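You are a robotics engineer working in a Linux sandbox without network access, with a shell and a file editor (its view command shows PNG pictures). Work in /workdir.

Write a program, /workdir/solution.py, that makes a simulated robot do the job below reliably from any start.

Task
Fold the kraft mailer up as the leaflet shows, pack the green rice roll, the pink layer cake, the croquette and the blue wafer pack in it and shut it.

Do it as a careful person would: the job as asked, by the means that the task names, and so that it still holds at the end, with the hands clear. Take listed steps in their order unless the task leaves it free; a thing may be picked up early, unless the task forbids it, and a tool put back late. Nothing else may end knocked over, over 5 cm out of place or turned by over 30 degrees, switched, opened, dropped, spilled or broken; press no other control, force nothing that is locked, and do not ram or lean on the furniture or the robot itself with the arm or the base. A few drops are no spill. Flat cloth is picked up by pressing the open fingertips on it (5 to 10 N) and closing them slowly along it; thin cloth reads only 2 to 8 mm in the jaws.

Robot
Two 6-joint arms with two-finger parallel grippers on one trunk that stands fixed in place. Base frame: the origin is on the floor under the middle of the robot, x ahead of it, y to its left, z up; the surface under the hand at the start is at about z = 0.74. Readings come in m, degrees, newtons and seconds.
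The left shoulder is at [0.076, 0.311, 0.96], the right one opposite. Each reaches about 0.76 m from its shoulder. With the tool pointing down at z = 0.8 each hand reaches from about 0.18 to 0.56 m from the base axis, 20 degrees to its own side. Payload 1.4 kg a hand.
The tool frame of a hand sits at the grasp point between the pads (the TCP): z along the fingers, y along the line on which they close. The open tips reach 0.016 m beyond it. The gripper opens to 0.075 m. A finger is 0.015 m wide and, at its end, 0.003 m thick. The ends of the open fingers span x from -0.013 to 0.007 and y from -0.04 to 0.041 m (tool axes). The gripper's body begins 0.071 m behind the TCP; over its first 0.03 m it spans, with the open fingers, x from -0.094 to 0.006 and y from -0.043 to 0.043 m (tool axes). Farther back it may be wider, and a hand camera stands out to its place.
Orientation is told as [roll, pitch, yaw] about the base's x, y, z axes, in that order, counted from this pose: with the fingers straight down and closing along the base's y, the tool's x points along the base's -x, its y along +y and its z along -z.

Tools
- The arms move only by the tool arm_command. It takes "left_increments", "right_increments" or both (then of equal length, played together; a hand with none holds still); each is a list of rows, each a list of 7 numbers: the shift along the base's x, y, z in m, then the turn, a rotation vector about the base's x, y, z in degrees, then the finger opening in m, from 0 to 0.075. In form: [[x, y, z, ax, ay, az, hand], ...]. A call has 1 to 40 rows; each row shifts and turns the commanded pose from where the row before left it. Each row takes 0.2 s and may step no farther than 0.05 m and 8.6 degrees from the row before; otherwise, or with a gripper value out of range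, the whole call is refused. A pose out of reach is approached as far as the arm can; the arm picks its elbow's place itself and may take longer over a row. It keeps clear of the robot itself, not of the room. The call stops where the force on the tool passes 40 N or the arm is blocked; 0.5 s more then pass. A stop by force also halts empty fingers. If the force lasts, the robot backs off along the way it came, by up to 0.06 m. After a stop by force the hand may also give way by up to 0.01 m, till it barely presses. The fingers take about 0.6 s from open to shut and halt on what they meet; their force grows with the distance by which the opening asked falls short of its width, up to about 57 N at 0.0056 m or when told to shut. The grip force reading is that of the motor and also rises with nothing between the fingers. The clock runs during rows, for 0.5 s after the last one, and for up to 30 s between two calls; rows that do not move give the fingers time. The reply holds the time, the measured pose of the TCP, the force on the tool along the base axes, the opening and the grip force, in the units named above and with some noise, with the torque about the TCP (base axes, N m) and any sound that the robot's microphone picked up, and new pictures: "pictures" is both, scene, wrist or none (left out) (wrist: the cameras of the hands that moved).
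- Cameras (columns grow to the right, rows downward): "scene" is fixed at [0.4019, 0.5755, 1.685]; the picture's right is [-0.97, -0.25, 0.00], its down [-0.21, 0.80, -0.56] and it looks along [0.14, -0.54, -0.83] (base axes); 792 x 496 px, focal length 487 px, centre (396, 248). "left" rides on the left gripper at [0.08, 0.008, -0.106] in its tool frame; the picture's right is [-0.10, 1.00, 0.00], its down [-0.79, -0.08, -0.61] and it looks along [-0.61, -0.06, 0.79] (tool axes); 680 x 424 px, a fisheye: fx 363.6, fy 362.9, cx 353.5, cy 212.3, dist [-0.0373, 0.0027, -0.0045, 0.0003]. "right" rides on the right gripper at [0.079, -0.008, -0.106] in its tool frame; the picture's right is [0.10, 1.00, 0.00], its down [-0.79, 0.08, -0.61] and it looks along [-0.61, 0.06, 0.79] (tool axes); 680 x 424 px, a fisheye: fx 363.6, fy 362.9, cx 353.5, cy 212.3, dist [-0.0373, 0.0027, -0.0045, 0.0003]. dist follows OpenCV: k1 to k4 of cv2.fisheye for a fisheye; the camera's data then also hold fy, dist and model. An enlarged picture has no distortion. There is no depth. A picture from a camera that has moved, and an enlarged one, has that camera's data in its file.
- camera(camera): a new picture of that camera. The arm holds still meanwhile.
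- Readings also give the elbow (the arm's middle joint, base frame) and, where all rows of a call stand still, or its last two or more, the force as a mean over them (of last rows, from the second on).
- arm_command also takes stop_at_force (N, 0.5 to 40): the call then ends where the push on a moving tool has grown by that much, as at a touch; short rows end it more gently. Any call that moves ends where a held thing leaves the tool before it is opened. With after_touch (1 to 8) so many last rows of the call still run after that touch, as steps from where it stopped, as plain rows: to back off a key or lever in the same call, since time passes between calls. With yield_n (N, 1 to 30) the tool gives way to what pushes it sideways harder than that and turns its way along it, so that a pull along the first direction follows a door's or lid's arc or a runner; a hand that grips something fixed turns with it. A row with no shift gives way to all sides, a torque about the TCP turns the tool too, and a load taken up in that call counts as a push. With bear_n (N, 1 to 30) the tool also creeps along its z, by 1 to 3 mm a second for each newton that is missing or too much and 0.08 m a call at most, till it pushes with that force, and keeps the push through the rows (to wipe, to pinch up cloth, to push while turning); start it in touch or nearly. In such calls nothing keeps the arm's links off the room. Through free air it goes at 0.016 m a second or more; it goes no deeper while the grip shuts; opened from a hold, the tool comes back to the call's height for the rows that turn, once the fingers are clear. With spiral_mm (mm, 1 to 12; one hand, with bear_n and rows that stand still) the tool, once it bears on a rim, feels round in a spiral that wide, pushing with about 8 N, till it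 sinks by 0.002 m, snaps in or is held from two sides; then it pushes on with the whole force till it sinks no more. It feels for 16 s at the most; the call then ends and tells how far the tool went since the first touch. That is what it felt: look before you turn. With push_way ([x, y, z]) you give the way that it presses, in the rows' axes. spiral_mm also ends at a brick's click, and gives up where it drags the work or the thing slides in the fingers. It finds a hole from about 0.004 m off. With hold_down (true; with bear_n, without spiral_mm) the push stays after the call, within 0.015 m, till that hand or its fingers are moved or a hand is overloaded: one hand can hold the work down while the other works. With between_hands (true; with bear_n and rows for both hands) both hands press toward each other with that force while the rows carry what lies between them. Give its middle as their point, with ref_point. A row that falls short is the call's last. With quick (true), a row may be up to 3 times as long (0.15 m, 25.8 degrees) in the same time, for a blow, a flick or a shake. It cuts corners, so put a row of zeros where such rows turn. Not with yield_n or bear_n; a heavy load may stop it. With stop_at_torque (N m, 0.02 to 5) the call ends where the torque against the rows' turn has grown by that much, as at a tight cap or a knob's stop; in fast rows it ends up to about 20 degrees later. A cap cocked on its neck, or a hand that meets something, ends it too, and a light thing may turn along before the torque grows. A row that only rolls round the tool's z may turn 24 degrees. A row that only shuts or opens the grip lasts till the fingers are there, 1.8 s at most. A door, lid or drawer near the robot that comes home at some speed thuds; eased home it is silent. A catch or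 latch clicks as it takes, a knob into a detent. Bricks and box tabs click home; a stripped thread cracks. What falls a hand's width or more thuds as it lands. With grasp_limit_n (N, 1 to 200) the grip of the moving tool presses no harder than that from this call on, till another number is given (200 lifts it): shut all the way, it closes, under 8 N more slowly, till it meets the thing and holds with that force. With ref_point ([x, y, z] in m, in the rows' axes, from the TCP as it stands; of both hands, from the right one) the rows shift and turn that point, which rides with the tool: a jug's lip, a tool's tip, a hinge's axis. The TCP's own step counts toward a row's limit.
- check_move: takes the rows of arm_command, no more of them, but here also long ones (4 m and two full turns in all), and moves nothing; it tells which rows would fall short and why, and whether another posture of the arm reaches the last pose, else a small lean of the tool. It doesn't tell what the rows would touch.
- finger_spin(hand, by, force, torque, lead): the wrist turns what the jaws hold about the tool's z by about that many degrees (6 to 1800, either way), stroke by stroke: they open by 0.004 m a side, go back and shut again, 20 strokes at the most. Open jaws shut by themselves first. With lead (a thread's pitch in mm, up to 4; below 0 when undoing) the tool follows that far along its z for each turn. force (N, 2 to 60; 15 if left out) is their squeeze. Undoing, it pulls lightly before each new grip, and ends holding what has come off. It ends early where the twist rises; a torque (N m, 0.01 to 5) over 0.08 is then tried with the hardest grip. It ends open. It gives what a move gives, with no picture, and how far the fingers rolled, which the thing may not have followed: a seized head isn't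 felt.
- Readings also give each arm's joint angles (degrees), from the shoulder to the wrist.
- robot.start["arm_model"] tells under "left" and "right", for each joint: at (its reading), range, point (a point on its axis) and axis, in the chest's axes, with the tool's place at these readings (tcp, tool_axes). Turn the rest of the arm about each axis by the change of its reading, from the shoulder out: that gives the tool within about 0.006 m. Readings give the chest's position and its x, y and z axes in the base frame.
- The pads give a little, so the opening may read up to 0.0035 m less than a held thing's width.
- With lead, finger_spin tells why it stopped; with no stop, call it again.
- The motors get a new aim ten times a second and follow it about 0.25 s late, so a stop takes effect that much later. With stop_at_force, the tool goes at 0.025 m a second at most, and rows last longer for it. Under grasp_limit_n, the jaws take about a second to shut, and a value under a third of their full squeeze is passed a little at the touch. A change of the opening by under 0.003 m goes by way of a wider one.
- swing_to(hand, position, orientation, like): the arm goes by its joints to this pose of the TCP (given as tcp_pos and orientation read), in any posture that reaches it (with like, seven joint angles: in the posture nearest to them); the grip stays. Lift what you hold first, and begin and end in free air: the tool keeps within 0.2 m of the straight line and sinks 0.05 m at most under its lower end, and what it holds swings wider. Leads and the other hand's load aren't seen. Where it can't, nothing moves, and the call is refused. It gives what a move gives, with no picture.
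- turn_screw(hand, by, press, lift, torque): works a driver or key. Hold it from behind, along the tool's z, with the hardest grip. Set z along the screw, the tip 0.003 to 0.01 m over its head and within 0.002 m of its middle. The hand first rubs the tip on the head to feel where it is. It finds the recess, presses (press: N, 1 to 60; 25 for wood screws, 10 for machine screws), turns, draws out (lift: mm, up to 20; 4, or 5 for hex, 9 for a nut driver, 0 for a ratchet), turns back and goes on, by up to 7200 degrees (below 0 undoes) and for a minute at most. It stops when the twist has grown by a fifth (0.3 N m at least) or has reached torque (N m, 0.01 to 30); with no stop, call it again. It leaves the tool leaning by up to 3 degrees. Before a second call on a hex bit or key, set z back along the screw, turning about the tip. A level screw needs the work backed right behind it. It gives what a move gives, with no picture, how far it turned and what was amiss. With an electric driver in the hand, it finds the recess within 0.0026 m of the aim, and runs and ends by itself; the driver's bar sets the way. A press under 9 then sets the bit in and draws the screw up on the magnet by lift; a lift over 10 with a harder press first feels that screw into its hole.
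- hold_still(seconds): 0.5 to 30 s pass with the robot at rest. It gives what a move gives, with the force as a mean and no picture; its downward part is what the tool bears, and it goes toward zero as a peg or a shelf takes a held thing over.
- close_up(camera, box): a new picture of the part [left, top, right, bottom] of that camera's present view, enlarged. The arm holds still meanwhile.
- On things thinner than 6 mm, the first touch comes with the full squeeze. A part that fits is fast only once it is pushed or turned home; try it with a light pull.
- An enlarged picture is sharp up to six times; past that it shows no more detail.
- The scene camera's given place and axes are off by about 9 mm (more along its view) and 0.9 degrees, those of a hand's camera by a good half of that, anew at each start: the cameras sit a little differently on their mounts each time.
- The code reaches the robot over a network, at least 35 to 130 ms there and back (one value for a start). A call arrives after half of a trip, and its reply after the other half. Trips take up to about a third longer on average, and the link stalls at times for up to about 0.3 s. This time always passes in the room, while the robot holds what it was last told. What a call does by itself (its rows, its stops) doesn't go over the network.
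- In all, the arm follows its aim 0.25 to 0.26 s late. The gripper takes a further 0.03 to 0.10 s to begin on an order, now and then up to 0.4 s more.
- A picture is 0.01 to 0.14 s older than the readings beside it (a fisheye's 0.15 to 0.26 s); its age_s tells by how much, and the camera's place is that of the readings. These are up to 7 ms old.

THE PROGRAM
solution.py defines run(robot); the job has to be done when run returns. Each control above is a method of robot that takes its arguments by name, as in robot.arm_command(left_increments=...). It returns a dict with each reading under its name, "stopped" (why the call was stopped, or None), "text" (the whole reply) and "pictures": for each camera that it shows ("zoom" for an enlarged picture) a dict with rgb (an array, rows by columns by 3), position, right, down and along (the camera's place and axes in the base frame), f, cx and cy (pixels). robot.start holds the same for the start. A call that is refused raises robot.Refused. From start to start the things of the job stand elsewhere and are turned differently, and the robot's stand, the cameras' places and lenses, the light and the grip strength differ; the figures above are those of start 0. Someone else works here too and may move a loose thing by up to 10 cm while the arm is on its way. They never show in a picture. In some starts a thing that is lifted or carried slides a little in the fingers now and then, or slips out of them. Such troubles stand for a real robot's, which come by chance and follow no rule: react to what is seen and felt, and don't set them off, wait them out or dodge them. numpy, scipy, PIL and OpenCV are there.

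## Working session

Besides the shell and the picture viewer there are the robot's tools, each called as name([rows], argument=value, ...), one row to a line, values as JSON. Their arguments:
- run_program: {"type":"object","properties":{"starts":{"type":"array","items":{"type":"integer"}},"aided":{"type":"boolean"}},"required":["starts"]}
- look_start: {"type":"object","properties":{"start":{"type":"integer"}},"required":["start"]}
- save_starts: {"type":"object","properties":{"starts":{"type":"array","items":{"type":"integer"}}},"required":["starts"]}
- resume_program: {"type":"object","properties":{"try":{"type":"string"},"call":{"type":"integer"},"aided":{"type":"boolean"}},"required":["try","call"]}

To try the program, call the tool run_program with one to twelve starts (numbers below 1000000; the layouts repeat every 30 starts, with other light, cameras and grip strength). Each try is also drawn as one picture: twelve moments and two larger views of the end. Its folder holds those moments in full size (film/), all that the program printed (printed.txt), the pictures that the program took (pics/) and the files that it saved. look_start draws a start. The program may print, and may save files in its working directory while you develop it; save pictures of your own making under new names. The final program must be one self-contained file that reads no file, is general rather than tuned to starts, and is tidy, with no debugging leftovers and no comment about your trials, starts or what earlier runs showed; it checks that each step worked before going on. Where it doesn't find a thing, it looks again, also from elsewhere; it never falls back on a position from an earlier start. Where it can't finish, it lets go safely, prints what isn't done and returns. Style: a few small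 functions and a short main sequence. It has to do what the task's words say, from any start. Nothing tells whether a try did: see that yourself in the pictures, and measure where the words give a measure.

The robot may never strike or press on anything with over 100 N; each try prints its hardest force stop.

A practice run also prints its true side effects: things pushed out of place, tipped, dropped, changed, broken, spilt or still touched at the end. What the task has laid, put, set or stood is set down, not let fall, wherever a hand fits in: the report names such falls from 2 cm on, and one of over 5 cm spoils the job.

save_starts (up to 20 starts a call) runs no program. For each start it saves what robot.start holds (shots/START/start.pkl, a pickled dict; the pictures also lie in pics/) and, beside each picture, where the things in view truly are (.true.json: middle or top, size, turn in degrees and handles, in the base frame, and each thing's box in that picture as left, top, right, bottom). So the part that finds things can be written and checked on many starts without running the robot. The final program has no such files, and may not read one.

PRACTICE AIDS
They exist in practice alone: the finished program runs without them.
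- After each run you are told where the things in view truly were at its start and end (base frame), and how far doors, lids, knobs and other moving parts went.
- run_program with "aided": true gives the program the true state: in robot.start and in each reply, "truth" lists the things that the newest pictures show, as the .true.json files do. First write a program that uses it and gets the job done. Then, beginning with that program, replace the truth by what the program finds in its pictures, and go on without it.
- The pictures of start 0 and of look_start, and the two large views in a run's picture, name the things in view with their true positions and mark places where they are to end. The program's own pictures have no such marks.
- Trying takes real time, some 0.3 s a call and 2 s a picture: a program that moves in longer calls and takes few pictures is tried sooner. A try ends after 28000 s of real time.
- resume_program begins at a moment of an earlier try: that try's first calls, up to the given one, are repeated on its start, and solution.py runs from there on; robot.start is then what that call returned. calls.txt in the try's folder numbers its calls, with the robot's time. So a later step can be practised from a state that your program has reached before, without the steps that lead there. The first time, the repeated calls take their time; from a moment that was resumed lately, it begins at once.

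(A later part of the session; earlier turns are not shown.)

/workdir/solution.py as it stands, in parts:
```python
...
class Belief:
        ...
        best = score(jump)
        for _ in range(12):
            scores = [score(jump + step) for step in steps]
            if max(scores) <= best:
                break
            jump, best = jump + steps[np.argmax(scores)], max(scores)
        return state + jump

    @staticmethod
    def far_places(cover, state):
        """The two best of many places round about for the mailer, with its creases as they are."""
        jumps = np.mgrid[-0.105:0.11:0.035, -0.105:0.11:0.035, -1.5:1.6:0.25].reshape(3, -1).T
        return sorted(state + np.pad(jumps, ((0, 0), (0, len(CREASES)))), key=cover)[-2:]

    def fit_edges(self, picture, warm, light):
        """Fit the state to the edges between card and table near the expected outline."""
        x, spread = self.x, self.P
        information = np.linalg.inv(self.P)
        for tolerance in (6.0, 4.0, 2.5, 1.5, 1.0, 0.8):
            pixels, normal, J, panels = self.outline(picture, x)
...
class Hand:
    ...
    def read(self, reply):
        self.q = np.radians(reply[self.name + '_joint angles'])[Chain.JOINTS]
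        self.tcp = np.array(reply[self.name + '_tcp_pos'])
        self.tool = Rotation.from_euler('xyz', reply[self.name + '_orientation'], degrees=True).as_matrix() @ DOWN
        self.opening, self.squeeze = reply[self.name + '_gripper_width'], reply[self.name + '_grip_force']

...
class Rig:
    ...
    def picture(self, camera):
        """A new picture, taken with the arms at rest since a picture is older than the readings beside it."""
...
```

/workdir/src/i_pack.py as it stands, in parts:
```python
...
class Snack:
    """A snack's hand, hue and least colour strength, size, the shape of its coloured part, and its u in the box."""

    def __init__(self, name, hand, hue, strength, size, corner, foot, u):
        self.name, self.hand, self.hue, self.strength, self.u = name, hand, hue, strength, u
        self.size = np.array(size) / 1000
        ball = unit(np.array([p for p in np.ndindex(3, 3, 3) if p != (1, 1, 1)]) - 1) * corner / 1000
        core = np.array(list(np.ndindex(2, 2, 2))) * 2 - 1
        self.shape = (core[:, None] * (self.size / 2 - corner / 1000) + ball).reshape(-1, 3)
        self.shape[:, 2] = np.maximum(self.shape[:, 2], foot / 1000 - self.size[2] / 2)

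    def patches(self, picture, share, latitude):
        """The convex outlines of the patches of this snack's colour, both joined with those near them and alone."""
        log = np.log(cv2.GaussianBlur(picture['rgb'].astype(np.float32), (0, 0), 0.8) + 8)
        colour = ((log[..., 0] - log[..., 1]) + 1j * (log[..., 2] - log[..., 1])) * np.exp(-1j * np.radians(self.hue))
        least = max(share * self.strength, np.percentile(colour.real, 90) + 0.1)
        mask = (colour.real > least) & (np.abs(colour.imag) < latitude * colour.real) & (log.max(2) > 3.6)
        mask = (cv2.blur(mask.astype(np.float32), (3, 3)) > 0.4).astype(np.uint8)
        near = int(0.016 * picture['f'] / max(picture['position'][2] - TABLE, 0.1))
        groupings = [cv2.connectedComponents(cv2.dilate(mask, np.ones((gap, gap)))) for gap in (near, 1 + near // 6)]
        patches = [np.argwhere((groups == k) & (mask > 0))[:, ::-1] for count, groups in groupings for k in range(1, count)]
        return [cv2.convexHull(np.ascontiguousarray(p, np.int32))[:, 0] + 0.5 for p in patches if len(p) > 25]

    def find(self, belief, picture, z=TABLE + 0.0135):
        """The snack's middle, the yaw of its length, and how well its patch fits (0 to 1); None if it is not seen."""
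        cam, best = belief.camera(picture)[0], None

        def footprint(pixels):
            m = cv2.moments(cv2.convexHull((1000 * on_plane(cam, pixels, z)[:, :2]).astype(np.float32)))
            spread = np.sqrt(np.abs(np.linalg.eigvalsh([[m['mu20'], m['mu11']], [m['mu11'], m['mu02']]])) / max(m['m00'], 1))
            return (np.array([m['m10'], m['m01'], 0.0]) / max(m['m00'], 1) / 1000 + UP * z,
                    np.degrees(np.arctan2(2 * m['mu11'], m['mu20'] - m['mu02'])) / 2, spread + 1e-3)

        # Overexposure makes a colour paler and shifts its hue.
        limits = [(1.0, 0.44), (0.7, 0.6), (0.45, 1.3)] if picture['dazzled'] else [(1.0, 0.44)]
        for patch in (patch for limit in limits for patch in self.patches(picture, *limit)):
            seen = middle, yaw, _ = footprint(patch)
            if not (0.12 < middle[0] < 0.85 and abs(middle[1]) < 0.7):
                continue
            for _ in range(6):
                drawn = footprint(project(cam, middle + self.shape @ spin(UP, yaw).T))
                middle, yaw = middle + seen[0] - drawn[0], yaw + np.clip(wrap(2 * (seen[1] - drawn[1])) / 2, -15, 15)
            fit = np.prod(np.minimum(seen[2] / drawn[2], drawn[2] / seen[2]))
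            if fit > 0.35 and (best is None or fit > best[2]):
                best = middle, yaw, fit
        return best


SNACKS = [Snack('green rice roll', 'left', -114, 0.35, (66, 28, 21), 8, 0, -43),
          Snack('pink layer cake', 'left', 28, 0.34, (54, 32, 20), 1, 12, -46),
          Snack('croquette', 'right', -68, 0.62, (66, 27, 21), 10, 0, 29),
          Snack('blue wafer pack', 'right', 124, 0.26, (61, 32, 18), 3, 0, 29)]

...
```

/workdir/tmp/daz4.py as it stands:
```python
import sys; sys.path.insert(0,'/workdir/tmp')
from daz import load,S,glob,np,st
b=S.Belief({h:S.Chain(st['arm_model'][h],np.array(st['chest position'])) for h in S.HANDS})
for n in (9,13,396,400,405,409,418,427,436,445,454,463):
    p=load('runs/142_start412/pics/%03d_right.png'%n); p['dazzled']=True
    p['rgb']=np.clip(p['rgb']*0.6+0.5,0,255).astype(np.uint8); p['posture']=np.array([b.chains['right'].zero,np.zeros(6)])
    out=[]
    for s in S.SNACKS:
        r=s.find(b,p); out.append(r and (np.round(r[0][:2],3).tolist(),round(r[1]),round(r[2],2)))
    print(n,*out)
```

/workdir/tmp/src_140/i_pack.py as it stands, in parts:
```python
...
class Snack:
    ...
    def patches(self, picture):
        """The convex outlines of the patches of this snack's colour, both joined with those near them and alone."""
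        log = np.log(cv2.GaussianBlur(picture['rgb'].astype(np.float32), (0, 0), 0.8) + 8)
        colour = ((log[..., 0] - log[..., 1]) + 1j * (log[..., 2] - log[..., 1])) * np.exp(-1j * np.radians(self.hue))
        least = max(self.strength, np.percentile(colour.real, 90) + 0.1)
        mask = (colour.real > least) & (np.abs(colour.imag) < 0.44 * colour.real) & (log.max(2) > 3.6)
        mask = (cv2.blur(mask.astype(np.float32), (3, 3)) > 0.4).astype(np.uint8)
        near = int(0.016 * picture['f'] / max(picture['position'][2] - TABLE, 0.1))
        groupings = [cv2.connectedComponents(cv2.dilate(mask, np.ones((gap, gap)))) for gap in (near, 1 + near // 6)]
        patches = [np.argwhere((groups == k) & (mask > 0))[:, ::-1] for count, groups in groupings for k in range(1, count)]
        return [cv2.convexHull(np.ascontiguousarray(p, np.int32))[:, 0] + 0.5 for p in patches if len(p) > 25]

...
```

```bash
cd /workdir && python - <<'E'
p='src/i_pack.py'; s=open(p).read()
s=s.replace('''    """A snack's hand, hue and least colour strength, size, the shape of its coloured part, and its u in the box."""

    def __init__(self, name, hand, hue, strength, size, corner, foot, u):
        self.name, self.hand, self.hue, self.strength, self.u = name, hand, hue, strength, u
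''','''    """A snack's hand, hue, hue when overexposed, least colour strength, size, coloured shape, and its u in the box."""

    def __init__(self, name, hand, hue, pale_hue, strength, size, corner, foot, u):
        self.name, self.hand, self.u = name, hand, u
        self.tints = np.linspace((hue, strength), (pale_hue, 0.45 * strength), 3)
''')
s=s.replace('''    def patches(self, picture, share, latitude):
        """The convex outlines of the patches of this snack's colour, both joined with those near them and alone."""
''','''    @staticmethod
    def patches(picture, hue, strength):
        """The convex outlines of the patches of a colour, both joined with those near them and alone."""
''')
s=s.replace("np.radians(self.hue)","np.radians(hue)")
s=s.replace("least = max(share * self.strength, np","least = max(strength, np")
s=s.replace("< latitude * colour.real","< 0.44 * colour.real")
s=s.replace('''        # Overexposure makes a colour paler and shifts its hue.
        limits = [(1.0, 0.44), (0.7, 0.6), (0.45, 1.3)] if picture['dazzled'] else [(1.0, 0.44)]
        for patch in (patch for limit in limits for patch in self.patches(picture, *limit)):
''','''        tints = self.tints if picture['dazzled'] else self.tints[:1]
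        for patch in (patch for tint in tints for patch in self.patches(picture, *tint)):
''')
s=s.replace("'left', -114, 0.35","'left', -114, -120, 0.35").replace("'left', 28, 0.34","'left', 28, 36, 0.34").replace("'right', -68, 0.62","'right', -68, -76, 0.62").replace("'right', 124, 0.26","'right', 124, 158, 0.26")
open(p,'w').write(s)
E
grep -n "\.hue\|\.strength" src/*.py; python build.py; python tmp/daz4.py; diff tmp/solution_140.py solution.py; python -m pyflakes solution.py
```

```text
1996 lines; longest 128
9 None None ([0.529, -0.306], -22, np.float64(0.83)) ([0.506, -0.381], -15, np.float64(0.75))
13 None None ([0.529, -0.306], -22, np.float64(0.84)) ([0.506, -0.381], -15, np.float64(0.74))
396 ([0.475, 0.013], -85, np.float64(0.94)) None ([0.534, -0.307], -24, np.float64(0.93)) ([0.505, -0.381], -13, np.float64(0.78))
400 None None ([0.532, -0.295], -24, np.float64(0.96)) ([0.499, -0.366], -13, np.float64(0.72))
405 ([0.475, 0.013], -84, np.float64(0.92)) None ([0.533, -0.308], -25, np.float64(0.94)) ([0.506, -0.381], -15, np.float64(0.74))
409 ([0.534, -0.299], -20, np.float64(0.41)) None ([0.53, -0.3], -23, np.float64(0.97)) ([0.499, -0.372], -15, np.float64(0.84))
418 None None ([0.532, -0.295], -24, np.float64(0.96)) ([0.501, -0.367], -16, np.float64(0.78))
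427 None None ([0.53, -0.299], -22, np.float64(0.96)) ([0.5, -0.372], -15, np.float64(0.85))
436 ([0.53, -0.293], -24, np.float64(0.49)) None ([0.532, -0.294], -24, np.float64(0.96)) ([0.5, -0.368], -16, np.float64(0.78))
445 ([0.528, -0.295], -25, np.float64(0.4)) None ([0.53, -0.3], -23, np.float64(0.96)) ([0.499, -0.372], -15, np.float64(0.85))
454 ([0.529, -0.294], -20, np.float64(0.44)) None ([0.532, -0.295], -24, np.float64(0.96)) ([0.5, -0.368], -16, np.float64(0.78))
463 None None ([0.53, -0.299], -23, np.float64(0.97)) ([0.499, -0.372], -15, np.float64(0.84))
284,285c284,285
< def white_balance(picture):
<     """Gains for red, green and blue that give the light blue table a set colour in this camera's pictures."""
---
> def table_colour(picture):
>     """The colour in which a camera shows the light blue table."""
291c291
<     return np.array([133, 151, 166]) / np.median(ranked[int(0.75 * len(ranked)):int(0.92 * len(ranked))], 0)
---
>     return np.median(ranked[int(0.75 * len(ranked)):int(0.92 * len(ranked))], 0)
657c657,660
<         self.gains = {camera: white_balance(picture) for camera, picture in start['pictures'].items()}
---
>         table = {camera: table_colour(picture) for camera, picture in start['pictures'].items()}
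>         # White in an overexposed camera may be card as well as table, so it must not be tinted blue.
>         self.dazzled = {camera for camera in table if table[camera].min() > 240}
>         self.gains = {camera: 0.6 if camera in self.dazzled else [133, 151, 166] / table[camera] for camera in table}
683c686
<         picture = dict(self.robot.camera(camera=camera)['pictures'][camera], camera=camera)
---
>         picture = dict(self.robot.camera(camera=camera)['pictures'][camera], camera=camera, dazzled=camera in self.dazzled)
761a765,766
>         if self.dazzled.intersection(cameras):
>             cameras = (*HANDS, 'scene')
1448c1453
<     """A snack's hand, hue and least colour strength, size, the shape of its coloured part, and its u in the box."""
---
>     """A snack's hand, hue, hue when overexposed, least colour strength, size, coloured shape, and its u in the box."""
1450,1451c1455,1457
<     def __init__(self, name, hand, hue, strength, size, corner, foot, u):
<         self.name, self.hand, self.hue, self.strength, self.u = name, hand, hue, strength, u
---
>     def __init__(self, name, hand, hue, pale_hue, strength, size, corner, foot, u):
>         self.name, self.hand, self.u = name, hand, u
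>         self.tints = np.linspace((hue, strength), (pale_hue, 0.45 * strength), 3)
1458,1459c1464,1466
<     def patches(self, picture):
<         """The convex outlines of the patches of this snack's colour, both joined with those near them and alone."""
---
>     @staticmethod
>     def patches(picture, hue, strength):
>         """The convex outlines of the patches of a colour, both joined with those near them and alone."""
1461,1462c1468,1469
<         colour = ((log[..., 0] - log[..., 1]) + 1j * (log[..., 2] - log[..., 1])) * np.exp(-1j * np.radians(self.hue))
<         least = max(self.strength, np.percentile(colour.real, 90) + 0.1)
---
>         colour = ((log[..., 0] - log[..., 1]) + 1j * (log[..., 2] - log[..., 1])) * np.exp(-1j * np.radians(hue))
>         least = max(strength, np.percentile(colour.real, 90) + 0.1)
1480c1487,1488
<         for patch in self.patches(picture):
---
>         tints = self.tints if picture['dazzled'] else self.tints[:1]
>         for patch in (patch for tint in tints for patch in self.patches(picture, *tint)):
1493,1496c1501,1504
< SNACKS = [Snack('green rice roll', 'left', -114, 0.35, (66, 28, 21), 8, 0, -43),
<           Snack('pink layer cake', 'left', 28, 0.34, (54, 32, 20), 1, 12, -46),
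<           Snack('croquette', 'right', -68, 0.62, (66, 27, 21), 10, 0, 29),
<           Snack('blue wafer pack', 'right', 124, 0.26, (61, 32, 18), 3, 0, 29)]
---
> SNACKS = [Snack('green rice roll', 'left', -114, -120, 0.35, (66, 28, 21), 8, 0, -43),
>           Snack('pink layer cake', 'left', 28, 36, 0.34, (54, 32, 20), 1, 12, -46),
>           Snack('croquette', 'right', -68, -76, 0.62, (66, 27, 21), 10, 0, 29),
>           Snack('blue wafer pack', 'right', 124, 158, 0.26, (61, 32, 18), 3, 0, 29)]
python3.13: No module named pyflakes
```

run_program(starts=[412,424,425,426,427,428,429,430,431,432,433,434])

```text
start 412: the program ran to its end; ended at 756 s after 532 calls; force stops 0; side effects: none; picture: runs/143_start412/film.png
truly, at the start (base frame, m): kraft mailer middle [0.468, 0.099, 0.741], turned -78.0 degrees; green rice roll middle [0.594, 0.393, 0.754], turned -104.0 degrees; kraft mailer inside top [0.472, 0.1, 0.742], turned -78.0 degrees; pink layer cake middle [0.67, 0.368, 0.754], turned -113.0 degrees; croquette middle [0.533, -0.3, 0.754], turned 156.0 degrees; blue wafer pack middle [0.504, -0.375, 0.753], turned 165.0 degrees; snack tray middle [0.519, -0.337, 0.745], turned 159.0 degrees; kraft mailer left inner wall middle [0.43, 0.285, 0.741], turned to 0.0 degrees (shut 90.0, open 0.0); kraft mailer left wall top middle [0.437, 0.253, 0.741], turned to 0.0 degrees (shut 90.0, open 0.0); kraft mailer left front ear middle [0.359, 0.195, 0.741], turned to -0.0 degrees (shut 90.0, open 0.0); kraft mailer left outer wall middle [0.444, 0.22, 0.741], turned to -0.0 degrees (shut 90.0, open 0.0); kraft mailer left back ear middle [0.531, 0.23, 0.741], turned to 0.0 degrees (shut 90.0, open 0.0)
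truly, at the end (base frame, m): kraft mailer right wall top middle [0.442, -0.072, 0.803], turned to 86.6 degrees (shut 90.0, open 0.0); kraft mailer left wall top middle [0.434, 0.108, 0.803], turned to 91.1 degrees (shut 90.0, open 0.0); kraft mailer right outer wall middle [0.442, -0.074, 0.772], turned to 89.6 degrees (shut 90.0, open 0.0); kraft mailer right inner wall middle [0.441, -0.069, 0.773], turned to 92.7 degrees (shut 90.0, open 0.0); kraft mailer left outer wall middle [0.433, 0.11, 0.772], turned to 89.6 degrees (shut 90.0, open 0.0); kraft mailer left lid wing middle [0.433, 0.102, 0.778], turned to 89.1 degrees (shut 90.0, open 0.0); kraft mailer right lid wing middle [0.441, -0.06, 0.778], turned to 103.2 degrees (shut 90.0, open 0.0); kraft mailer left inner wall middle [0.434, 0.105, 0.772], turned to 88.2 degrees (shut 90.0, open 0.0); snack tray middle [0.52, -0.332, 0.745], turned 158.0 degrees; kraft mailer lid middle [0.438, 0.018, 0.801], turned to 91.2 degrees (shut 90.0, open 0.0); kraft mailer front wall middle [0.377, 0.015, 0.772], turned to 84.4 degrees (shut 90.0, open 0.0); kraft mailer tuck flap middle [0.381, 0.016, 0.771], turned to 88.3 degrees (shut 90.0, open 0.0); snack tray middle [0.634, 0.379, 0.745], turned -108.0 degrees
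truly, parts that move: kraft mailer left inner wall turns from 90 (shut) to 0 (open) degrees: 0 at the start, -0.1 to 106.8 on the way, 88.2 at the end; kraft mailer left wall top turns from 90 (shut) to 0 (open) degrees: 0 at the start, -0.1 to 99.8 on the way, 91.1 at the end; kraft mailer left front ear turns from 90 (shut) to 0 (open) degrees: -0 at the start, -76.7 to 169.3 on the way, 89.5 at the end; kraft mailer left outer wall turns from 90 (shut) to 0 (open) degrees: -0 at the start, -0 to 90.4 on the way, 89.6 at the end; kraft mailer left back ear turns from 90 (shut) to 0 (open) degrees: 0 at the start, -7.2 to 172 on the way, 89.5 at the end; kraft mailer front wall turns from 90 (shut) to 0 (open) degrees: 0 at the start, 0 to 163.8 on the way, 84.4 at the end; kraft mailer right inner wall turns from 90 (shut) to 0 (open) degrees: 0 at the start, 0 to 108.4 on the way, 92.7 at the end; kraft mailer back wall turns from 90 (shut) to 0 (open) degrees: -0 at the start, -1 to 141.5 on the way, 90.9 at the end
The mailer is folded, packed and shut.

start 424: the program ran to its end; ended at 724 s after 467 calls; force stops 0; side effects: none; picture: runs/143_start424/film.png
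truly, at the start (base frame, m): kraft mailer middle [0.509, -0.027, 0.741], turned 101.0 degrees; green rice roll middle [0.351, 0.265, 0.754], turned -37.0 degrees; kraft mailer inside top [0.505, -0.028, 0.742], turned 101.0 degrees; pink layer cake middle [0.403, 0.326, 0.754], turned -46.0 degrees; croquette middle [0.375, -0.527, 0.754], turned -72.0 degrees; blue wafer pack middle [0.45, -0.499, 0.753], turned -63.0 degrees; kraft mailer right lid wing middle [0.313, 0.043, 0.741], turned to 0.0 degrees (shut 90.0, open 0.0); kraft mailer right back ear middle [0.401, 0.069, 0.741], turned to 0.0 degrees (shut 90.0, open 0.0); snack tray middle [0.412, -0.513, 0.745], turned -69.0 degrees; kraft mailer lid middle [0.336, -0.061, 0.741], turned to 0.0 degrees (shut 90.0, open 0.0); kraft mailer right wall top middle [0.479, 0.126, 0.741], turned to 0.0 degrees (shut 90.0, open 0.0); kraft mailer back wall middle [0.422, -0.044, 0.741], turned to -0.0 degrees (shut 90.0, open 0.0); kraft mailer right outer wall middle [0.485, 0.094, 0.741], turned to -0.0 degrees (shut 90.0, open 0.0); kraft mailer right inner wall middle [0.472, 0.159, 0.741], turned to 0.0 degrees (shut 90.0, open 0.0); kraft mailer tuck flap middle [0.253, -0.078, 0.741], turned to -0.0 degrees (shut 90.0, open 0.0); snack tray middle [0.377, 0.296, 0.745], turned -41.0 degrees
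truly, at the end (base frame, m): kraft mailer left wall top middle [0.44, 0.095, 0.803], turned to 90.0 degrees (shut 90.0, open 0.0); snack tray middle [0.377, 0.296, 0.745], turned -41.0 degrees; kraft mailer right wall top middle [0.425, -0.084, 0.803], turned to 88.3 degrees (shut 90.0, open 0.0); kraft mailer left outer wall middle [0.44, 0.097, 0.772], turned to 89.6 degrees (shut 90.0, open 0.0); kraft mailer left inner wall middle [0.439, 0.092, 0.773], turned to 89.3 degrees (shut 90.0, open 0.0); kraft mailer right outer wall middle [0.425, -0.086, 0.772], turned to 89.6 degrees (shut 90.0, open 0.0); kraft mailer right inner wall middle [0.425, -0.081, 0.773], turned to 91.0 degrees (shut 90.0, open 0.0); kraft mailer right lid wing middle [0.427, -0.072, 0.778], turned to 103.2 degrees (shut 90.0, open 0.0); kraft mailer lid middle [0.435, 0.006, 0.801], turned to 93.2 degrees (shut 90.0, open 0.0); kraft mailer front wall middle [0.373, 0.011, 0.772], turned to 87.1 degrees (shut 90.0, open 0.0); kraft mailer tuck flap middle [0.377, 0.01, 0.771], turned to 86.2 degrees (shut 90.0, open 0.0); snack tray middle [0.412, -0.513, 0.745], turned -69.0 degrees; leaflet middle [0.768, -0.078, 0.873], turned -92.0 degrees
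truly, parts that move: kraft mailer right lid wing turns from 90 (shut) to 0 (open) degrees: 0 at the start, -1.2 to 172 on the way, 103.2 at the end; kraft mailer right back ear turns from 90 (shut) to 0 (open) degrees: 0 at the start, -3.9 to 172 on the way, 89.5 at the end; kraft mailer lid turns from 90 (shut) to 0 (open) degrees: 0 at the start, 0 to 93.2 on the way, 93.2 at the end; kraft mailer right wall top turns from 90 (shut) to 0 (open) degrees: 0 at the start, -0.1 to 99.7 on the way, 88.3 at the end; kraft mailer back wall turns from 90 (shut) to 0 (open) degrees: -0 at the start, -0 to 139.6 on the way, 88.9 at the end; kraft mailer right outer wall turns from 90 (shut) to 0 (open) degrees: -0 at the start, -0.2 to 89.8 on the way, 89.6 at the end; kraft mailer right inner wall turns from 90 (shut) to 0 (open) degrees: 0 at the start, -0.1 to 105.4 on the way, 91 at the end; kraft mailer tuck flap turns from 90 (shut) to 0 (open) degrees: -0 at the start, -0 to 114.1 on the way, 86.2 at the end
The mailer is folded, packed and shut.

start 425: the program ran to its end; ended at 742 s after 486 calls; force stops 0; side effects: none; picture: runs/143_start425/film.png
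truly, at the start (base frame, m): kraft mailer middle [0.485, -0.148, 0.741], turned 88.0 degrees; green rice roll middle [0.448, 0.245, 0.754], turned -73.0 degrees; kraft mailer inside top [0.481, -0.148, 0.742], turned 88.0 degrees; pink layer cake middle [0.526, 0.262, 0.754], turned -82.0 degrees; croquette middle [0.335, -0.493, 0.754], turned -105.0 degrees; blue wafer pack middle [0.413, -0.51, 0.753], turned -96.0 degrees; kraft mailer left back ear middle [0.394, -0.261, 0.741], turned to 0.0 degrees (shut 90.0, open 0.0); kraft mailer left lid wing middle [0.303, -0.25, 0.741], turned to 0.0 degrees (shut 90.0, open 0.0); kraft mailer left outer wall middle [0.481, -0.271, 0.741], turned to -0.0 degrees (shut 90.0, open 0.0); kraft mailer left wall top middle [0.48, -0.304, 0.741], turned to 0.0 degrees (shut 90.0, open 0.0); kraft mailer left inner wall middle [0.479, -0.337, 0.741], turned to 0.0 degrees (shut 90.0, open 0.0); kraft mailer back wall middle [0.396, -0.145, 0.741], turned to -0.0 degrees (shut 90.0, open 0.0); kraft mailer lid middle [0.308, -0.143, 0.741], turned to -0.0 degrees (shut 90.0, open 0.0); kraft mailer left front ear middle [0.569, -0.266, 0.741], turned to -0.0 degrees (shut 90.0, open 0.0); kraft mailer tuck flap middle [0.223, -0.14, 0.741], turned to -0.0 degrees (shut 90.0, open 0.0); kraft mailer front wall middle [0.573, -0.151, 0.741], turned to 0.0 degrees (shut 90.0, open 0.0)
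truly, at the end (base frame, m): kraft mailer left wall top middle [0.47, 0.095, 0.803], turned to 89.7 degrees (shut 90.0, open 0.0); snack tray middle [0.487, 0.253, 0.745], turned -77.0 degrees; kraft mailer right wall top middle [0.46, -0.084, 0.803], turned to 89.1 degrees (shut 90.0, open 0.0); kraft mailer left outer wall middle [0.47, 0.097, 0.772], turned to 89.6 degrees (shut 90.0, open 0.0); kraft mailer left lid wing middle [0.469, 0.089, 0.778], turned to 89.1 degrees (shut 90.0, open 0.0); kraft mailer left inner wall middle [0.47, 0.092, 0.773], turned to 89.6 degrees (shut 90.0, open 0.0); kraft mailer right outer wall middle [0.46, -0.086, 0.772], turned to 89.6 degrees (shut 90.0, open 0.0); kraft mailer right inner wall middle [0.46, -0.081, 0.773], turned to 90.2 degrees (shut 90.0, open 0.0); kraft mailer right lid wing middle [0.46, -0.072, 0.778], turned to 103.2 degrees (shut 90.0, open 0.0); kraft mailer lid middle [0.465, 0.006, 0.801], turned to 91.2 degrees (shut 90.0, open 0.0); kraft mailer front wall middle [0.404, 0.009, 0.771], turned to 84.3 degrees (shut 90.0, open 0.0); kraft mailer tuck flap middle [0.409, 0.009, 0.771], turned to 88.3 degrees (shut 90.0, open 0.0); kraft mailer back wall middle [0.522, 0.002, 0.772], turned to 90.9 degrees (shut 90.0, open 0.0); snack tray middle [0.374, -0.501, 0.745], turned -102.0 degrees; leaflet middle [0.8, 0.049, 0.873], turned -92.0 degrees
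truly, parts that move: kraft mailer left back ear turns from 90 (shut) to 0 (open) degrees: 0 at the start, -8.2 to 171.3 on the way, 90 at the end; kraft mailer left lid wing turns from 90 (shut) to 0 (open) degrees: 0 at the start, -1.5 to 112.5 on the way, 89.1 at the end; kraft mailer left outer wall turns from 90 (shut) to 0 (open) degrees: -0 at the start, -0 to 90.5 on the way, 89.6 at the end; kraft mailer left wall top turns from 90 (shut) to 0 (open) degrees: 0 at the start, 0 to 100.3 on the way, 89.7 at the end; kraft mailer left inner wall turns from 90 (shut) to 0 (open) degrees: 0 at the start, 0 to 107.5 on the way, 89.6 at the end; kraft mailer back wall turns from 90 (shut) to 0 (open) degrees: -0 at the start, -0 to 142 on the way, 90.9 at the end; kraft mailer lid turns from 90 (shut) to 0 (open) degrees: -0 at the start, -4.6 to 91.2 on the way, 91.2 at the end; kraft mailer left front ear turns from 90 (shut) to 0 (open) degrees: -0 at the start, -80.4 to 170.7 on the way, 89.7 at the end
The mailer is folded, packed and shut.

start 426: the program ran to its end; ended at 778 s after 501 calls; force stops 1, the hardest at 40 N; side effects: none; picture: runs/143_start426/film.png
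truly, at the start (base frame, m): kraft mailer middle [0.43, 0.037, 0.741], turned -122.0 degrees; green rice roll middle [0.466, 0.374, 0.754], turned -94.0 degrees; kraft mailer inside top [0.433, 0.035, 0.742], turned -122.0 degrees; pink layer cake middle [0.545, 0.362, 0.754], turned -103.0 degrees; croquette middle [0.362, -0.321, 0.754], turned -151.0 degrees; blue wafer pack middle [0.405, -0.388, 0.753], turned -142.0 degrees; kraft mailer right inner wall middle [0.331, -0.125, 0.741], turned to 0.0 degrees (shut 90.0, open 0.0); kraft mailer right wall top middle [0.348, -0.097, 0.741], turned to 0.0 degrees (shut 90.0, open 0.0); kraft mailer right outer wall middle [0.365, -0.068, 0.741], turned to -0.0 degrees (shut 90.0, open 0.0); kraft mailer right back ear middle [0.444, -0.107, 0.741], turned to 0.0 degrees (shut 90.0, open 0.0); kraft mailer front wall middle [0.354, 0.083, 0.741], turned to 0.0 degrees (shut 90.0, open 0.0); kraft mailer left front ear middle [0.415, 0.18, 0.741], turned to -0.0 degrees (shut 90.0, open 0.0); kraft mailer right front ear middle [0.295, -0.016, 0.741], turned to -0.0 degrees (shut 90.0, open 0.0); kraft mailer right lid wing middle [0.526, -0.148, 0.741], turned to 0.0 degrees (shut 90.0, open 0.0); snack tray middle [0.383, -0.355, 0.745], turned -148.0 degrees; kraft mailer left outer wall middle [0.494, 0.141, 0.741], turned to -0.0 degrees (shut 90.0, open 0.0)
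truly, at the end (base frame, m): kraft mailer right wall top middle [0.438, -0.068, 0.803], turned to 89.7 degrees (shut 90.0, open 0.0); kraft mailer left wall top middle [0.444, 0.112, 0.803], turned to 88.3 degrees (shut 90.0, open 0.0); kraft mailer right outer wall middle [0.438, -0.07, 0.772], turned to 89.6 degrees (shut 90.0, open 0.0); kraft mailer right inner wall middle [0.438, -0.065, 0.773], turned to 89.7 degrees (shut 90.0, open 0.0); kraft mailer left outer wall middle [0.444, 0.114, 0.772], turned to 89.6 degrees (shut 90.0, open 0.0); kraft mailer right lid wing middle [0.438, -0.056, 0.778], turned to 103.2 degrees (shut 90.0, open 0.0); kraft mailer left lid wing middle [0.443, 0.106, 0.778], turned to 89.1 degrees (shut 90.0, open 0.0); kraft mailer left inner wall middle [0.444, 0.109, 0.773], turned to 91.0 degrees (shut 90.0, open 0.0); snack tray middle [0.504, 0.368, 0.745], turned -98.0 degrees; snack tray middle [0.383, -0.354, 0.745], turned -148.0 degrees; kraft mailer lid middle [0.441, 0.022, 0.801], turned to 91.1 degrees (shut 90.0, open 0.0); kraft mailer front wall middle [0.38, 0.024, 0.771], turned to 84.3 degrees (shut 90.0, open 0.0)
truly, parts that move: kraft mailer right inner wall turns from 90 (shut) to 0 (open) degrees: 0 at the start, 0 to 107.7 on the way, 89.7 at the end; kraft mailer right wall top turns from 90 (shut) to 0 (open) degrees: 0 at the start, -0.1 to 99.6 on the way, 89.7 at the end; kraft mailer right outer wall turns from 90 (shut) to 0 (open) degrees: -0 at the start, -0.1 to 90.4 on the way, 89.6 at the end; kraft mailer right back ear turns from 90 (shut) to 0 (open) degrees: 0 at the start, -7.3 to 172 on the way, 90 at the end; kraft mailer front wall turns from 90 (shut) to 0 (open) degrees: 0 at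 the start, 0 to 164.3 on the way, 84.3 at the end; kraft mailer left front ear turns from 90 (shut) to 0 (open) degrees: -0 at the start, -80.1 to 169.7 on the way, 89.5 at the end; kraft mailer right front ear turns from 90 (shut) to 0 (open) degrees: -0 at the start, -80 to 168.9 on the way, 89.5 at the end; kraft mailer right lid wing turns from 90 (shut) to 0 (open) degrees: 0 at the start, -3.1 to 172 on the way, 103.2 at the end
The mailer is folded, packed and shut.

start 427: the program ran to its end; ended at 686 s after 467 calls; force stops 0; side effects: none; picture: runs/143_start427/film.png
truly, at the start (base frame, m): kraft mailer middle [0.407, -0.066, 0.741], turned 32.0 degrees; green rice roll middle [0.46, 0.498, 0.754], turned 127.0 degrees; kraft mailer inside top [0.405, -0.062, 0.742], turned 32.0 degrees; pink layer cake middle [0.393, 0.454, 0.754], turned 118.0 degrees; croquette middle [0.544, -0.324, 0.754], turned 66.0 degrees; blue wafer pack middle [0.469, -0.295, 0.753], turned 75.0 degrees; kraft mailer left outer wall middle [0.303, -0.131, 0.741], turned to -0.0 degrees (shut 90.0, open 0.0); kraft mailer left wall top middle [0.275, -0.148, 0.741], turned to 0.0 degrees (shut 90.0, open 0.0); kraft mailer left back ear middle [0.264, -0.052, 0.741], turned to 0.0 degrees (shut 90.0, open 0.0); kraft mailer tuck flap middle [0.269, 0.157, 0.741], turned to -0.0 degrees (shut 90.0, open 0.0); kraft mailer right lid wing middle [0.404, 0.142, 0.741], turned to 0.0 degrees (shut 90.0, open 0.0); kraft mailer left inner wall middle [0.247, -0.165, 0.741], turned to 0.0 degrees (shut 90.0, open 0.0); kraft mailer lid middle [0.314, 0.085, 0.741], turned to 0.0 degrees (shut 90.0, open 0.0); kraft mailer left front ear middle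 [0.356, -0.201, 0.741], turned to -0.0 degrees (shut 90.0, open 0.0); kraft mailer back wall middle [0.36, 0.01, 0.741], turned to -0.0 degrees (shut 90.0, open 0.0); kraft mailer front wall middle [0.454, -0.141, 0.741], turned to 0.0 degrees (shut 90.0, open 0.0)
truly, at the end (base frame, m): kraft mailer left wall top middle [0.42, 0.098, 0.803], turned to 88.0 degrees (shut 90.0, open 0.0); kraft mailer right wall top middle [0.411, -0.081, 0.803], turned to 92.0 degrees (shut 90.0, open 0.0); kraft mailer left outer wall middle [0.42, 0.101, 0.772], turned to 89.6 degrees (shut 90.0, open 0.0); kraft mailer left lid wing middle [0.419, 0.092, 0.778], turned to 89.0 degrees (shut 90.0, open 0.0); kraft mailer right outer wall middle [0.411, -0.083, 0.772], turned to 89.6 degrees (shut 90.0, open 0.0); kraft mailer left inner wall middle [0.42, 0.095, 0.773], turned to 91.4 degrees (shut 90.0, open 0.0); kraft mailer right inner wall middle [0.412, -0.078, 0.772], turned to 87.3 degrees (shut 90.0, open 0.0); snack tray middle [0.506, -0.309, 0.745], turned 69.0 degrees; kraft mailer right lid wing middle [0.412, -0.069, 0.778], turned to 103.2 degrees (shut 90.0, open 0.0); kraft mailer lid middle [0.416, 0.009, 0.801], turned to 91.4 degrees (shut 90.0, open 0.0); kraft mailer front wall middle [0.355, 0.011, 0.772], turned to 85.9 degrees (shut 90.0, open 0.0); kraft mailer tuck flap middle [0.359, 0.011, 0.771], turned to 88.1 degrees (shut 90.0, open 0.0); snack tray middle [0.427, 0.476, 0.745], turned 123.0 degrees
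truly, parts that move: kraft mailer left outer wall turns from 90 (shut) to 0 (open) degrees: -0 at the start, -0.1 to 90.4 on the way, 89.6 at the end; kraft mailer left wall top turns from 90 (shut) to 0 (open) degrees: 0 at the start, -0.1 to 100.1 on the way, 88 at the end; kraft mailer left back ear turns from 90 (shut) to 0 (open) degrees: 0 at the start, -12.1 to 172 on the way, 89.7 at the end; kraft mailer tuck flap turns from 90 (shut) to 0 (open) degrees: -0 at the start, -0 to 119 on the way, 88.1 at the end; kraft mailer right lid wing turns from 90 (shut) to 0 (open) degrees: 0 at the start, 0 to 172 on the way, 103.2 at the end; kraft mailer left inner wall turns from 90 (shut) to 0 (open) degrees: 0 at the start, -0.1 to 107.6 on the way, 91.4 at the end; kraft mailer lid turns from 90 (shut) to 0 (open) degrees: 0 at the start, -6 to 91.4 on the way, 91.4 at the end; kraft mailer left front ear turns from 90 (shut) to 0 (open) degrees: -0 at the start, -79.2 to 169.2 on the way, 89.5 at the end
The mailer is folded, packed and shut.

start 428: the program ran to its end; ended at 799 s after 503 calls; force stops 0; side effects: none; picture: runs/143_start428/film.png
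truly, at the start (base frame, m): kraft mailer middle [0.48, -0.253, 0.741], turned 55.0 degrees; green rice roll middle [0.423, 0.206, 0.754], turned -32.0 degrees; kraft mailer inside top [0.477, -0.251, 0.742], turned 55.0 degrees; pink layer cake middle [0.47, 0.27, 0.754], turned -41.0 degrees; croquette middle [0.525, -0.572, 0.754], turned 71.0 degrees; blue wafer pack middle [0.448, -0.55, 0.753], turned 80.0 degrees; kraft mailer left lid wing middle [0.273, -0.238, 0.741], turned to 0.0 degrees (shut 90.0, open 0.0); kraft mailer left back ear middle [0.342, -0.297, 0.741], turned to 0.0 degrees (shut 90.0, open 0.0); kraft mailer lid middle [0.335, -0.151, 0.741], turned to -0.0 degrees (shut 90.0, open 0.0); kraft mailer tuck flap middle [0.266, -0.103, 0.741], turned to -0.0 degrees (shut 90.0, open 0.0); kraft mailer back wall middle [0.407, -0.202, 0.741], turned to -0.0 degrees (shut 90.0, open 0.0); kraft mailer right lid wing middle [0.396, -0.063, 0.741], turned to 0.0 degrees (shut 90.0, open 0.0); kraft mailer left outer wall middle [0.409, -0.354, 0.741], turned to -0.0 degrees (shut 90.0, open 0.0); kraft mailer left wall top middle [0.39, -0.381, 0.741], turned to 0.0 degrees (shut 90.0, open 0.0); kraft mailer left inner wall middle [0.371, -0.408, 0.741], turned to 0.0 degrees (shut 90.0, open 0.0); kraft mailer left front ear middle [0.485, -0.397, 0.741], turned to -0.0 degrees (shut 90.0, open 0.0)
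truly, at the end (base frame, m): kraft mailer right wall top middle [0.424, -0.139, 0.803], turned to 91.6 degrees (shut 90.0, open 0.0); snack tray middle [0.446, 0.238, 0.745], turned -36.0 degrees; kraft mailer left wall top middle [0.448, 0.039, 0.803], turned to 90.4 degrees (shut 90.0, open 0.0); kraft mailer right outer wall middle [0.424, -0.142, 0.772], turned to 89.6 degrees (shut 90.0, open 0.0); kraft mailer right inner wall middle [0.425, -0.136, 0.772], turned to 87.7 degrees (shut 90.0, open 0.0); kraft mailer right lid wing middle [0.425, -0.128, 0.778], turned to 103.2 degrees (shut 90.0, open 0.0); kraft mailer right front ear middle [0.389, -0.134, 0.773], turned to 89.5 degrees (shut 90.0, open 0.0); kraft mailer left outer wall middle [0.449, 0.041, 0.772], turned to 89.6 degrees (shut 90.0, open 0.0); kraft mailer left lid wing middle [0.447, 0.033, 0.778], turned to 89.1 degrees (shut 90.0, open 0.0); kraft mailer left inner wall middle [0.448, 0.036, 0.772], turned to 89.0 degrees (shut 90.0, open 0.0); kraft mailer lid middle [0.436, -0.05, 0.801], turned to 91.1 degrees (shut 90.0, open 0.0); kraft mailer front wall middle [0.376, -0.042, 0.772], turned to 84.5 degrees (shut 90.0, open 0.0); kraft mailer tuck flap middle [0.38, -0.043, 0.771], turned to 88.4 degrees (shut 90.0, open 0.0); snack tray middle [0.488, -0.562, 0.745], turned 74.0 degrees
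truly, parts that move: kraft mailer left lid wing turns from 90 (shut) to 0 (open) degrees: 0 at the start, -2.8 to 109.6 on the way, 89.1 at the end; kraft mailer left back ear turns from 90 (shut) to 0 (open) degrees: 0 at the start, -10.3 to 172 on the way, 89.6 at the end; kraft mailer lid turns from 90 (shut) to 0 (open) degrees: -0 at the start, -6.1 to 91.1 on the way, 91.1 at the end; kraft mailer tuck flap turns from 90 (shut) to 0 (open) degrees: -0 at the start, -0 to 114.7 on the way, 88.4 at the end; kraft mailer back wall turns from 90 (shut) to 0 (open) degrees: -0 at the start, -1 to 143.1 on the way, 91 at the end; kraft mailer right lid wing turns from 90 (shut) to 0 (open) degrees: 0 at the start, -1.4 to 172 on the way, 103.2 at the end; kraft mailer left outer wall turns from 90 (shut) to 0 (open) degrees: -0 at the start, -0 to 90.5 on the way, 89.6 at the end; kraft mailer left wall top turns from 90 (shut) to 0 (open) degrees: 0 at the start, 0 to 99 on the way, 90.4 at the end
The mailer is folded, packed and shut.

start 429: the program ran to its end; ended at 743 s after 485 calls; force stops 0; side effects: none; picture: runs/143_start429/film.png
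truly, at the start (base frame, m): kraft mailer middle [0.465, 0.037, 0.741], turned -144.0 degrees; green rice roll middle [0.462, 0.4, 0.754], turned 2.0 degrees; kraft mailer inside top [0.467, 0.033, 0.742], turned -144.0 degrees; pink layer cake middle [0.465, 0.48, 0.754], turned -7.0 degrees; croquette middle [0.35, -0.298, 0.754], turned -104.0 degrees; blue wafer pack middle [0.429, -0.312, 0.753], turned -95.0 degrees; kraft mailer right inner wall middle [0.311, -0.074, 0.741], turned to 0.0 degrees (shut 90.0, open 0.0); kraft mailer right wall top middle [0.338, -0.055, 0.741], turned to 0.0 degrees (shut 90.0, open 0.0); kraft mailer right outer wall middle [0.365, -0.035, 0.741], turned to -0.0 degrees (shut 90.0, open 0.0); kraft mailer right back ear middle [0.423, -0.102, 0.741], turned to 0.0 degrees (shut 90.0, open 0.0); kraft mailer right front ear middle [0.32, 0.04, 0.741], turned to -0.0 degrees (shut 90.0, open 0.0); kraft mailer front wall middle [0.413, 0.109, 0.741], turned to 0.0 degrees (shut 90.0, open 0.0); kraft mailer right lid wing middle [0.482, -0.171, 0.741], turned to 0.0 degrees (shut 90.0, open 0.0); snack tray middle [0.39, -0.305, 0.745], turned -101.0 degrees; kraft mailer back wall middle [0.517, -0.036, 0.741], turned to -0.0 degrees (shut 90.0, open 0.0); kraft mailer left front ear middle [0.507, 0.175, 0.741], turned to -0.0 degrees (shut 90.0, open 0.0)
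truly, at the end (base frame, m): kraft mailer left wall top middle [0.443, 0.099, 0.803], turned to 91.1 degrees (shut 90.0, open 0.0); kraft mailer right wall top middle [0.426, -0.079, 0.803], turned to 90.6 degrees (shut 90.0, open 0.0); snack tray middle [0.39, -0.305, 0.745], turned -101.0 degrees; kraft mailer left outer wall middle [0.444, 0.101, 0.772], turned to 89.6 degrees (shut 90.0, open 0.0); kraft mailer left lid wing middle [0.443, 0.093, 0.778], turned to 89.0 degrees (shut 90.0, open 0.0); kraft mailer left inner wall middle [0.443, 0.096, 0.772], turned to 88.2 degrees (shut 90.0, open 0.0); kraft mailer right outer wall middle [0.425, -0.082, 0.772], turned to 89.6 degrees (shut 90.0, open 0.0); kraft mailer right inner wall middle [0.426, -0.077, 0.772], turned to 88.7 degrees (shut 90.0, open 0.0); kraft mailer right lid wing middle [0.427, -0.068, 0.778], turned to 103.2 degrees (shut 90.0, open 0.0); snack tray middle [0.463, 0.44, 0.745], turned -2.0 degrees; kraft mailer lid middle [0.435, 0.01, 0.801], turned to 91.4 degrees (shut 90.0, open 0.0); kraft mailer front wall middle [0.376, 0.016, 0.772], turned to 89.1 degrees (shut 90.0, open 0.0)
truly, parts that move: kraft mailer right inner wall turns from 90 (shut) to 0 (open) degrees: 0 at the start, -0.1 to 106.5 on the way, 88.7 at the end; kraft mailer right wall top turns from 90 (shut) to 0 (open) degrees: 0 at the start, -0.1 to 100 on the way, 90.6 at the end; kraft mailer right outer wall turns from 90 (shut) to 0 (open) degrees: -0 at the start, -0.2 to 90.5 on the way, 89.6 at the end; kraft mailer right back ear turns from 90 (shut) to 0 (open) degrees: 0 at the start, -12.3 to 167.9 on the way, 89.6 at the end; kraft mailer right front ear turns from 90 (shut) to 0 (open) degrees: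 -0 at the start, -81 to 171.1 on the way, 89.5 at the end; kraft mailer front wall turns from 90 (shut) to 0 (open) degrees: 0 at the start, 0 to 164.7 on the way, 89.1 at the end; kraft mailer right lid wing turns from 90 (shut) to 0 (open) degrees: 0 at the start, 0 to 172 on the way, 103.2 at the end; kraft mailer back wall turns from 90 (shut) to 0 (open) degrees: -0 at the start, -0 to 144.1 on the way, 90.7 at the end
The mailer is folded, packed and shut.

start 430: the program ran to its end; ended at 769 s after 499 calls; force stops 0; side effects: none; picture: runs/143_start430/film.png
truly, at the start (base frame, m): kraft mailer middle [0.404, 0.022, 0.741], turned -132.0 degrees; green rice roll middle [0.443, 0.435, 0.754], turned -138.0 degrees; kraft mailer inside top [0.407, 0.019, 0.742], turned -132.0 degrees; pink layer cake middle [0.492, 0.372, 0.754], turned -147.0 degrees; croquette middle [0.436, -0.45, 0.754], turned -38.0 degrees; blue wafer pack middle [0.482, -0.385, 0.753], turned -29.0 degrees; snack tray middle [0.459, -0.418, 0.745], turned -35.0 degrees; snack tray middle [0.468, 0.403, 0.745], turned -142.0 degrees; kraft mailer right lid wing middle [0.464, -0.178, 0.741], turned to 0.0 degrees (shut 90.0, open 0.0); kraft mailer left front ear middle [0.418, 0.165, 0.741], turned to -0.0 degrees (shut 90.0, open 0.0)
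truly, at the end (base frame, m): kraft mailer right wall top middle [0.419, -0.056, 0.803], turned to 88.3 degrees (shut 90.0, open 0.0); kraft mailer left wall top middle [0.425, 0.124, 0.803], turned to 87.5 degrees (shut 90.0, open 0.0); kraft mailer right outer wall middle [0.418, -0.058, 0.772], turned to 89.6 degrees (shut 90.0, open 0.0); kraft mailer right inner wall middle [0.419, -0.053, 0.773], turned to 91.0 degrees (shut 90.0, open 0.0); kraft mailer right lid wing middle [0.419, -0.044, 0.778], turned to 103.2 degrees (shut 90.0, open 0.0); kraft mailer left outer wall middle [0.425, 0.126, 0.772], turned to 89.6 degrees (shut 90.0, open 0.0); kraft mailer left inner wall middle [0.425, 0.121, 0.773], turned to 91.9 degrees (shut 90.0, open 0.0); snack tray middle [0.471, 0.399, 0.745], turned -142.0 degrees; kraft mailer lid middle [0.423, 0.034, 0.801], turned to 92.0 degrees (shut 90.0, open 0.0); snack tray middle [0.459, -0.418, 0.745], turned -35.0 degrees; kraft mailer tuck flap middle [0.366, 0.036, 0.771], turned to 87.4 degrees (shut 90.0, open 0.0); kraft mailer front wall middle [0.362, 0.036, 0.772], turned to 86.7 degrees (shut 90.0, open 0.0)
truly, parts that move: kraft mailer right lid wing turns from 90 (shut) to 0 (open) degrees: 0 at the start, -1.4 to 172 on the way, 103.2 at the end; kraft mailer left front ear turns from 90 (shut) to 0 (open) degrees: -0 at the start, -79.4 to 168.8 on the way, 89.5 at the end; kraft mailer right back ear turns from 90 (shut) to 0 (open) degrees: 0 at the start, -9.2 to 172 on the way, 89.8 at the end; kraft mailer right inner wall turns from 90 (shut) to 0 (open) degrees: -0 at the start, -0.1 to 107.7 on the way, 91 at the end; kraft mailer left wall top turns from 90 (shut) to 0 (open) degrees: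 0 at the start, 0 to 99.5 on the way, 87.5 at the end; kraft mailer left inner wall turns from 90 (shut) to 0 (open) degrees: 0 at the start, -0.1 to 108.1 on the way, 91.9 at the end; kraft mailer left outer wall turns from 90 (shut) to 0 (open) degrees: -0 at the start, -0 to 90.5 on the way, 89.6 at the end; kraft mailer front wall turns from 90 (shut) to 0 (open) degrees: 0 at the start, 0 to 164.1 on the way, 86.7 at the end
The mailer is folded, packed and shut.

start 431: the program ran to its end; ended at 698 s after 477 calls; force stops 0; side effects: none; picture: runs/143_start431/film.png
truly, at the start (base frame, m): kraft mailer middle [0.358, 0.036, 0.741], turned -78.0 degrees; green rice roll middle [0.494, 0.461, 0.754], turned 170.0 degrees; kraft mailer inside top [0.362, 0.037, 0.742], turned -78.0 degrees; pink layer cake middle [0.475, 0.384, 0.754], turned 161.0 degrees; croquette middle [0.291, -0.329, 0.754], turned -32.0 degrees; blue wafer pack middle [0.33, -0.259, 0.753], turned -23.0 degrees; kraft mailer left outer wall middle [0.333, 0.156, 0.741], turned to -0.0 degrees (shut 90.0, open 0.0); kraft mailer right front ear middle [0.295, -0.095, 0.741], turned to -0.0 degrees (shut 90.0, open 0.0); kraft mailer left wall top middle [0.326, 0.189, 0.741], turned to 0.0 degrees (shut 90.0, open 0.0); kraft mailer left front ear middle [0.249, 0.131, 0.741], turned to -0.0 degrees (shut 90.0, open 0.0); kraft mailer left inner wall middle [0.32, 0.221, 0.741], turned to 0.0 degrees (shut 90.0, open 0.0); kraft mailer front wall middle [0.271, 0.018, 0.741], turned to 0.0 degrees (shut 90.0, open 0.0); kraft mailer right outer wall middle [0.382, -0.085, 0.741], turned to -0.0 degrees (shut 90.0, open 0.0); kraft mailer left back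 ear middle [0.42, 0.166, 0.741], turned to 0.0 degrees (shut 90.0, open 0.0); kraft mailer right wall top middle [0.389, -0.117, 0.741], turned to 0.0 degrees (shut 90.0, open 0.0); kraft mailer right inner wall middle [0.395, -0.15, 0.741], turned to 0.0 degrees (shut 90.0, open 0.0)
truly, at the end (base frame, m): kraft mailer right wall top middle [0.428, -0.078, 0.803], turned to 88.9 degrees (shut 90.0, open 0.0); kraft mailer left wall top middle [0.432, 0.102, 0.803], turned to 88.4 degrees (shut 90.0, open 0.0); kraft mailer right outer wall middle [0.428, -0.08, 0.772], turned to 89.6 degrees (shut 90.0, open 0.0); snack tray middle [0.311, -0.294, 0.745], turned -29.0 degrees; kraft mailer left front ear middle [0.397, 0.103, 0.773], turned to 89.5 degrees (shut 90.0, open 0.0); kraft mailer right inner wall middle [0.428, -0.075, 0.773], turned to 90.4 degrees (shut 90.0, open 0.0); kraft mailer left outer wall middle [0.433, 0.104, 0.772], turned to 89.6 degrees (shut 90.0, open 0.0); kraft mailer right lid wing middle [0.427, -0.066, 0.778], turned to 103.2 degrees (shut 90.0, open 0.0); kraft mailer left inner wall middle [0.432, 0.099, 0.773], turned to 90.9 degrees (shut 90.0, open 0.0); snack tray middle [0.484, 0.422, 0.745], turned 166.0 degrees; kraft mailer lid middle [0.43, 0.012, 0.801], turned to 90.9 degrees (shut 90.0, open 0.0); kraft mailer tuck flap middle [0.374, 0.014, 0.771], turned to 88.6 degrees (shut 90.0, open 0.0); kraft mailer front wall middle [0.369, 0.014, 0.771], turned to 84.2 degrees (shut 90.0, open 0.0); leaflet middle [0.778, 0.049, 0.873], turned -85.0 degrees
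truly, parts that move: kraft mailer left outer wall turns from 90 (shut) to 0 (open) degrees: -0 at the start, -0 to 90.4 on the way, 89.6 at the end; kraft mailer right front ear turns from 90 (shut) to 0 (open) degrees: -0 at the start, -81.1 to 168.2 on the way, 89.5 at the end; kraft mailer left wall top turns from 90 (shut) to 0 (open) degrees: 0 at the start, -0.1 to 89.1 on the way, 88.4 at the end; kraft mailer left front ear turns from 90 (shut) to 0 (open) degrees: -0 at the start, -78.2 to 168.2 on the way, 89.5 at the end; kraft mailer left inner wall turns from 90 (shut) to 0 (open) degrees: 0 at the start, -0.1 to 105.8 on the way, 90.9 at the end; kraft mailer front wall turns from 90 (shut) to 0 (open) degrees: 0 at the start, 0 to 164.7 on the way, 84.2 at the end; kraft mailer right outer wall turns from 90 (shut) to 0 (open) degrees: -0 at the start, -0.2 to 90.5 on the way, 89.6 at the end; kraft mailer left back ear turns from 90 (shut) to 0 (open) degrees: 0 at the start, -11.8 to 172 on the way, 89.6 at the end
The mailer is folded, packed and shut.

start 432: the program ran to its end; ended at 728 s after 474 calls; force stops 0; side effects: none; picture: runs/143_start432/film.png
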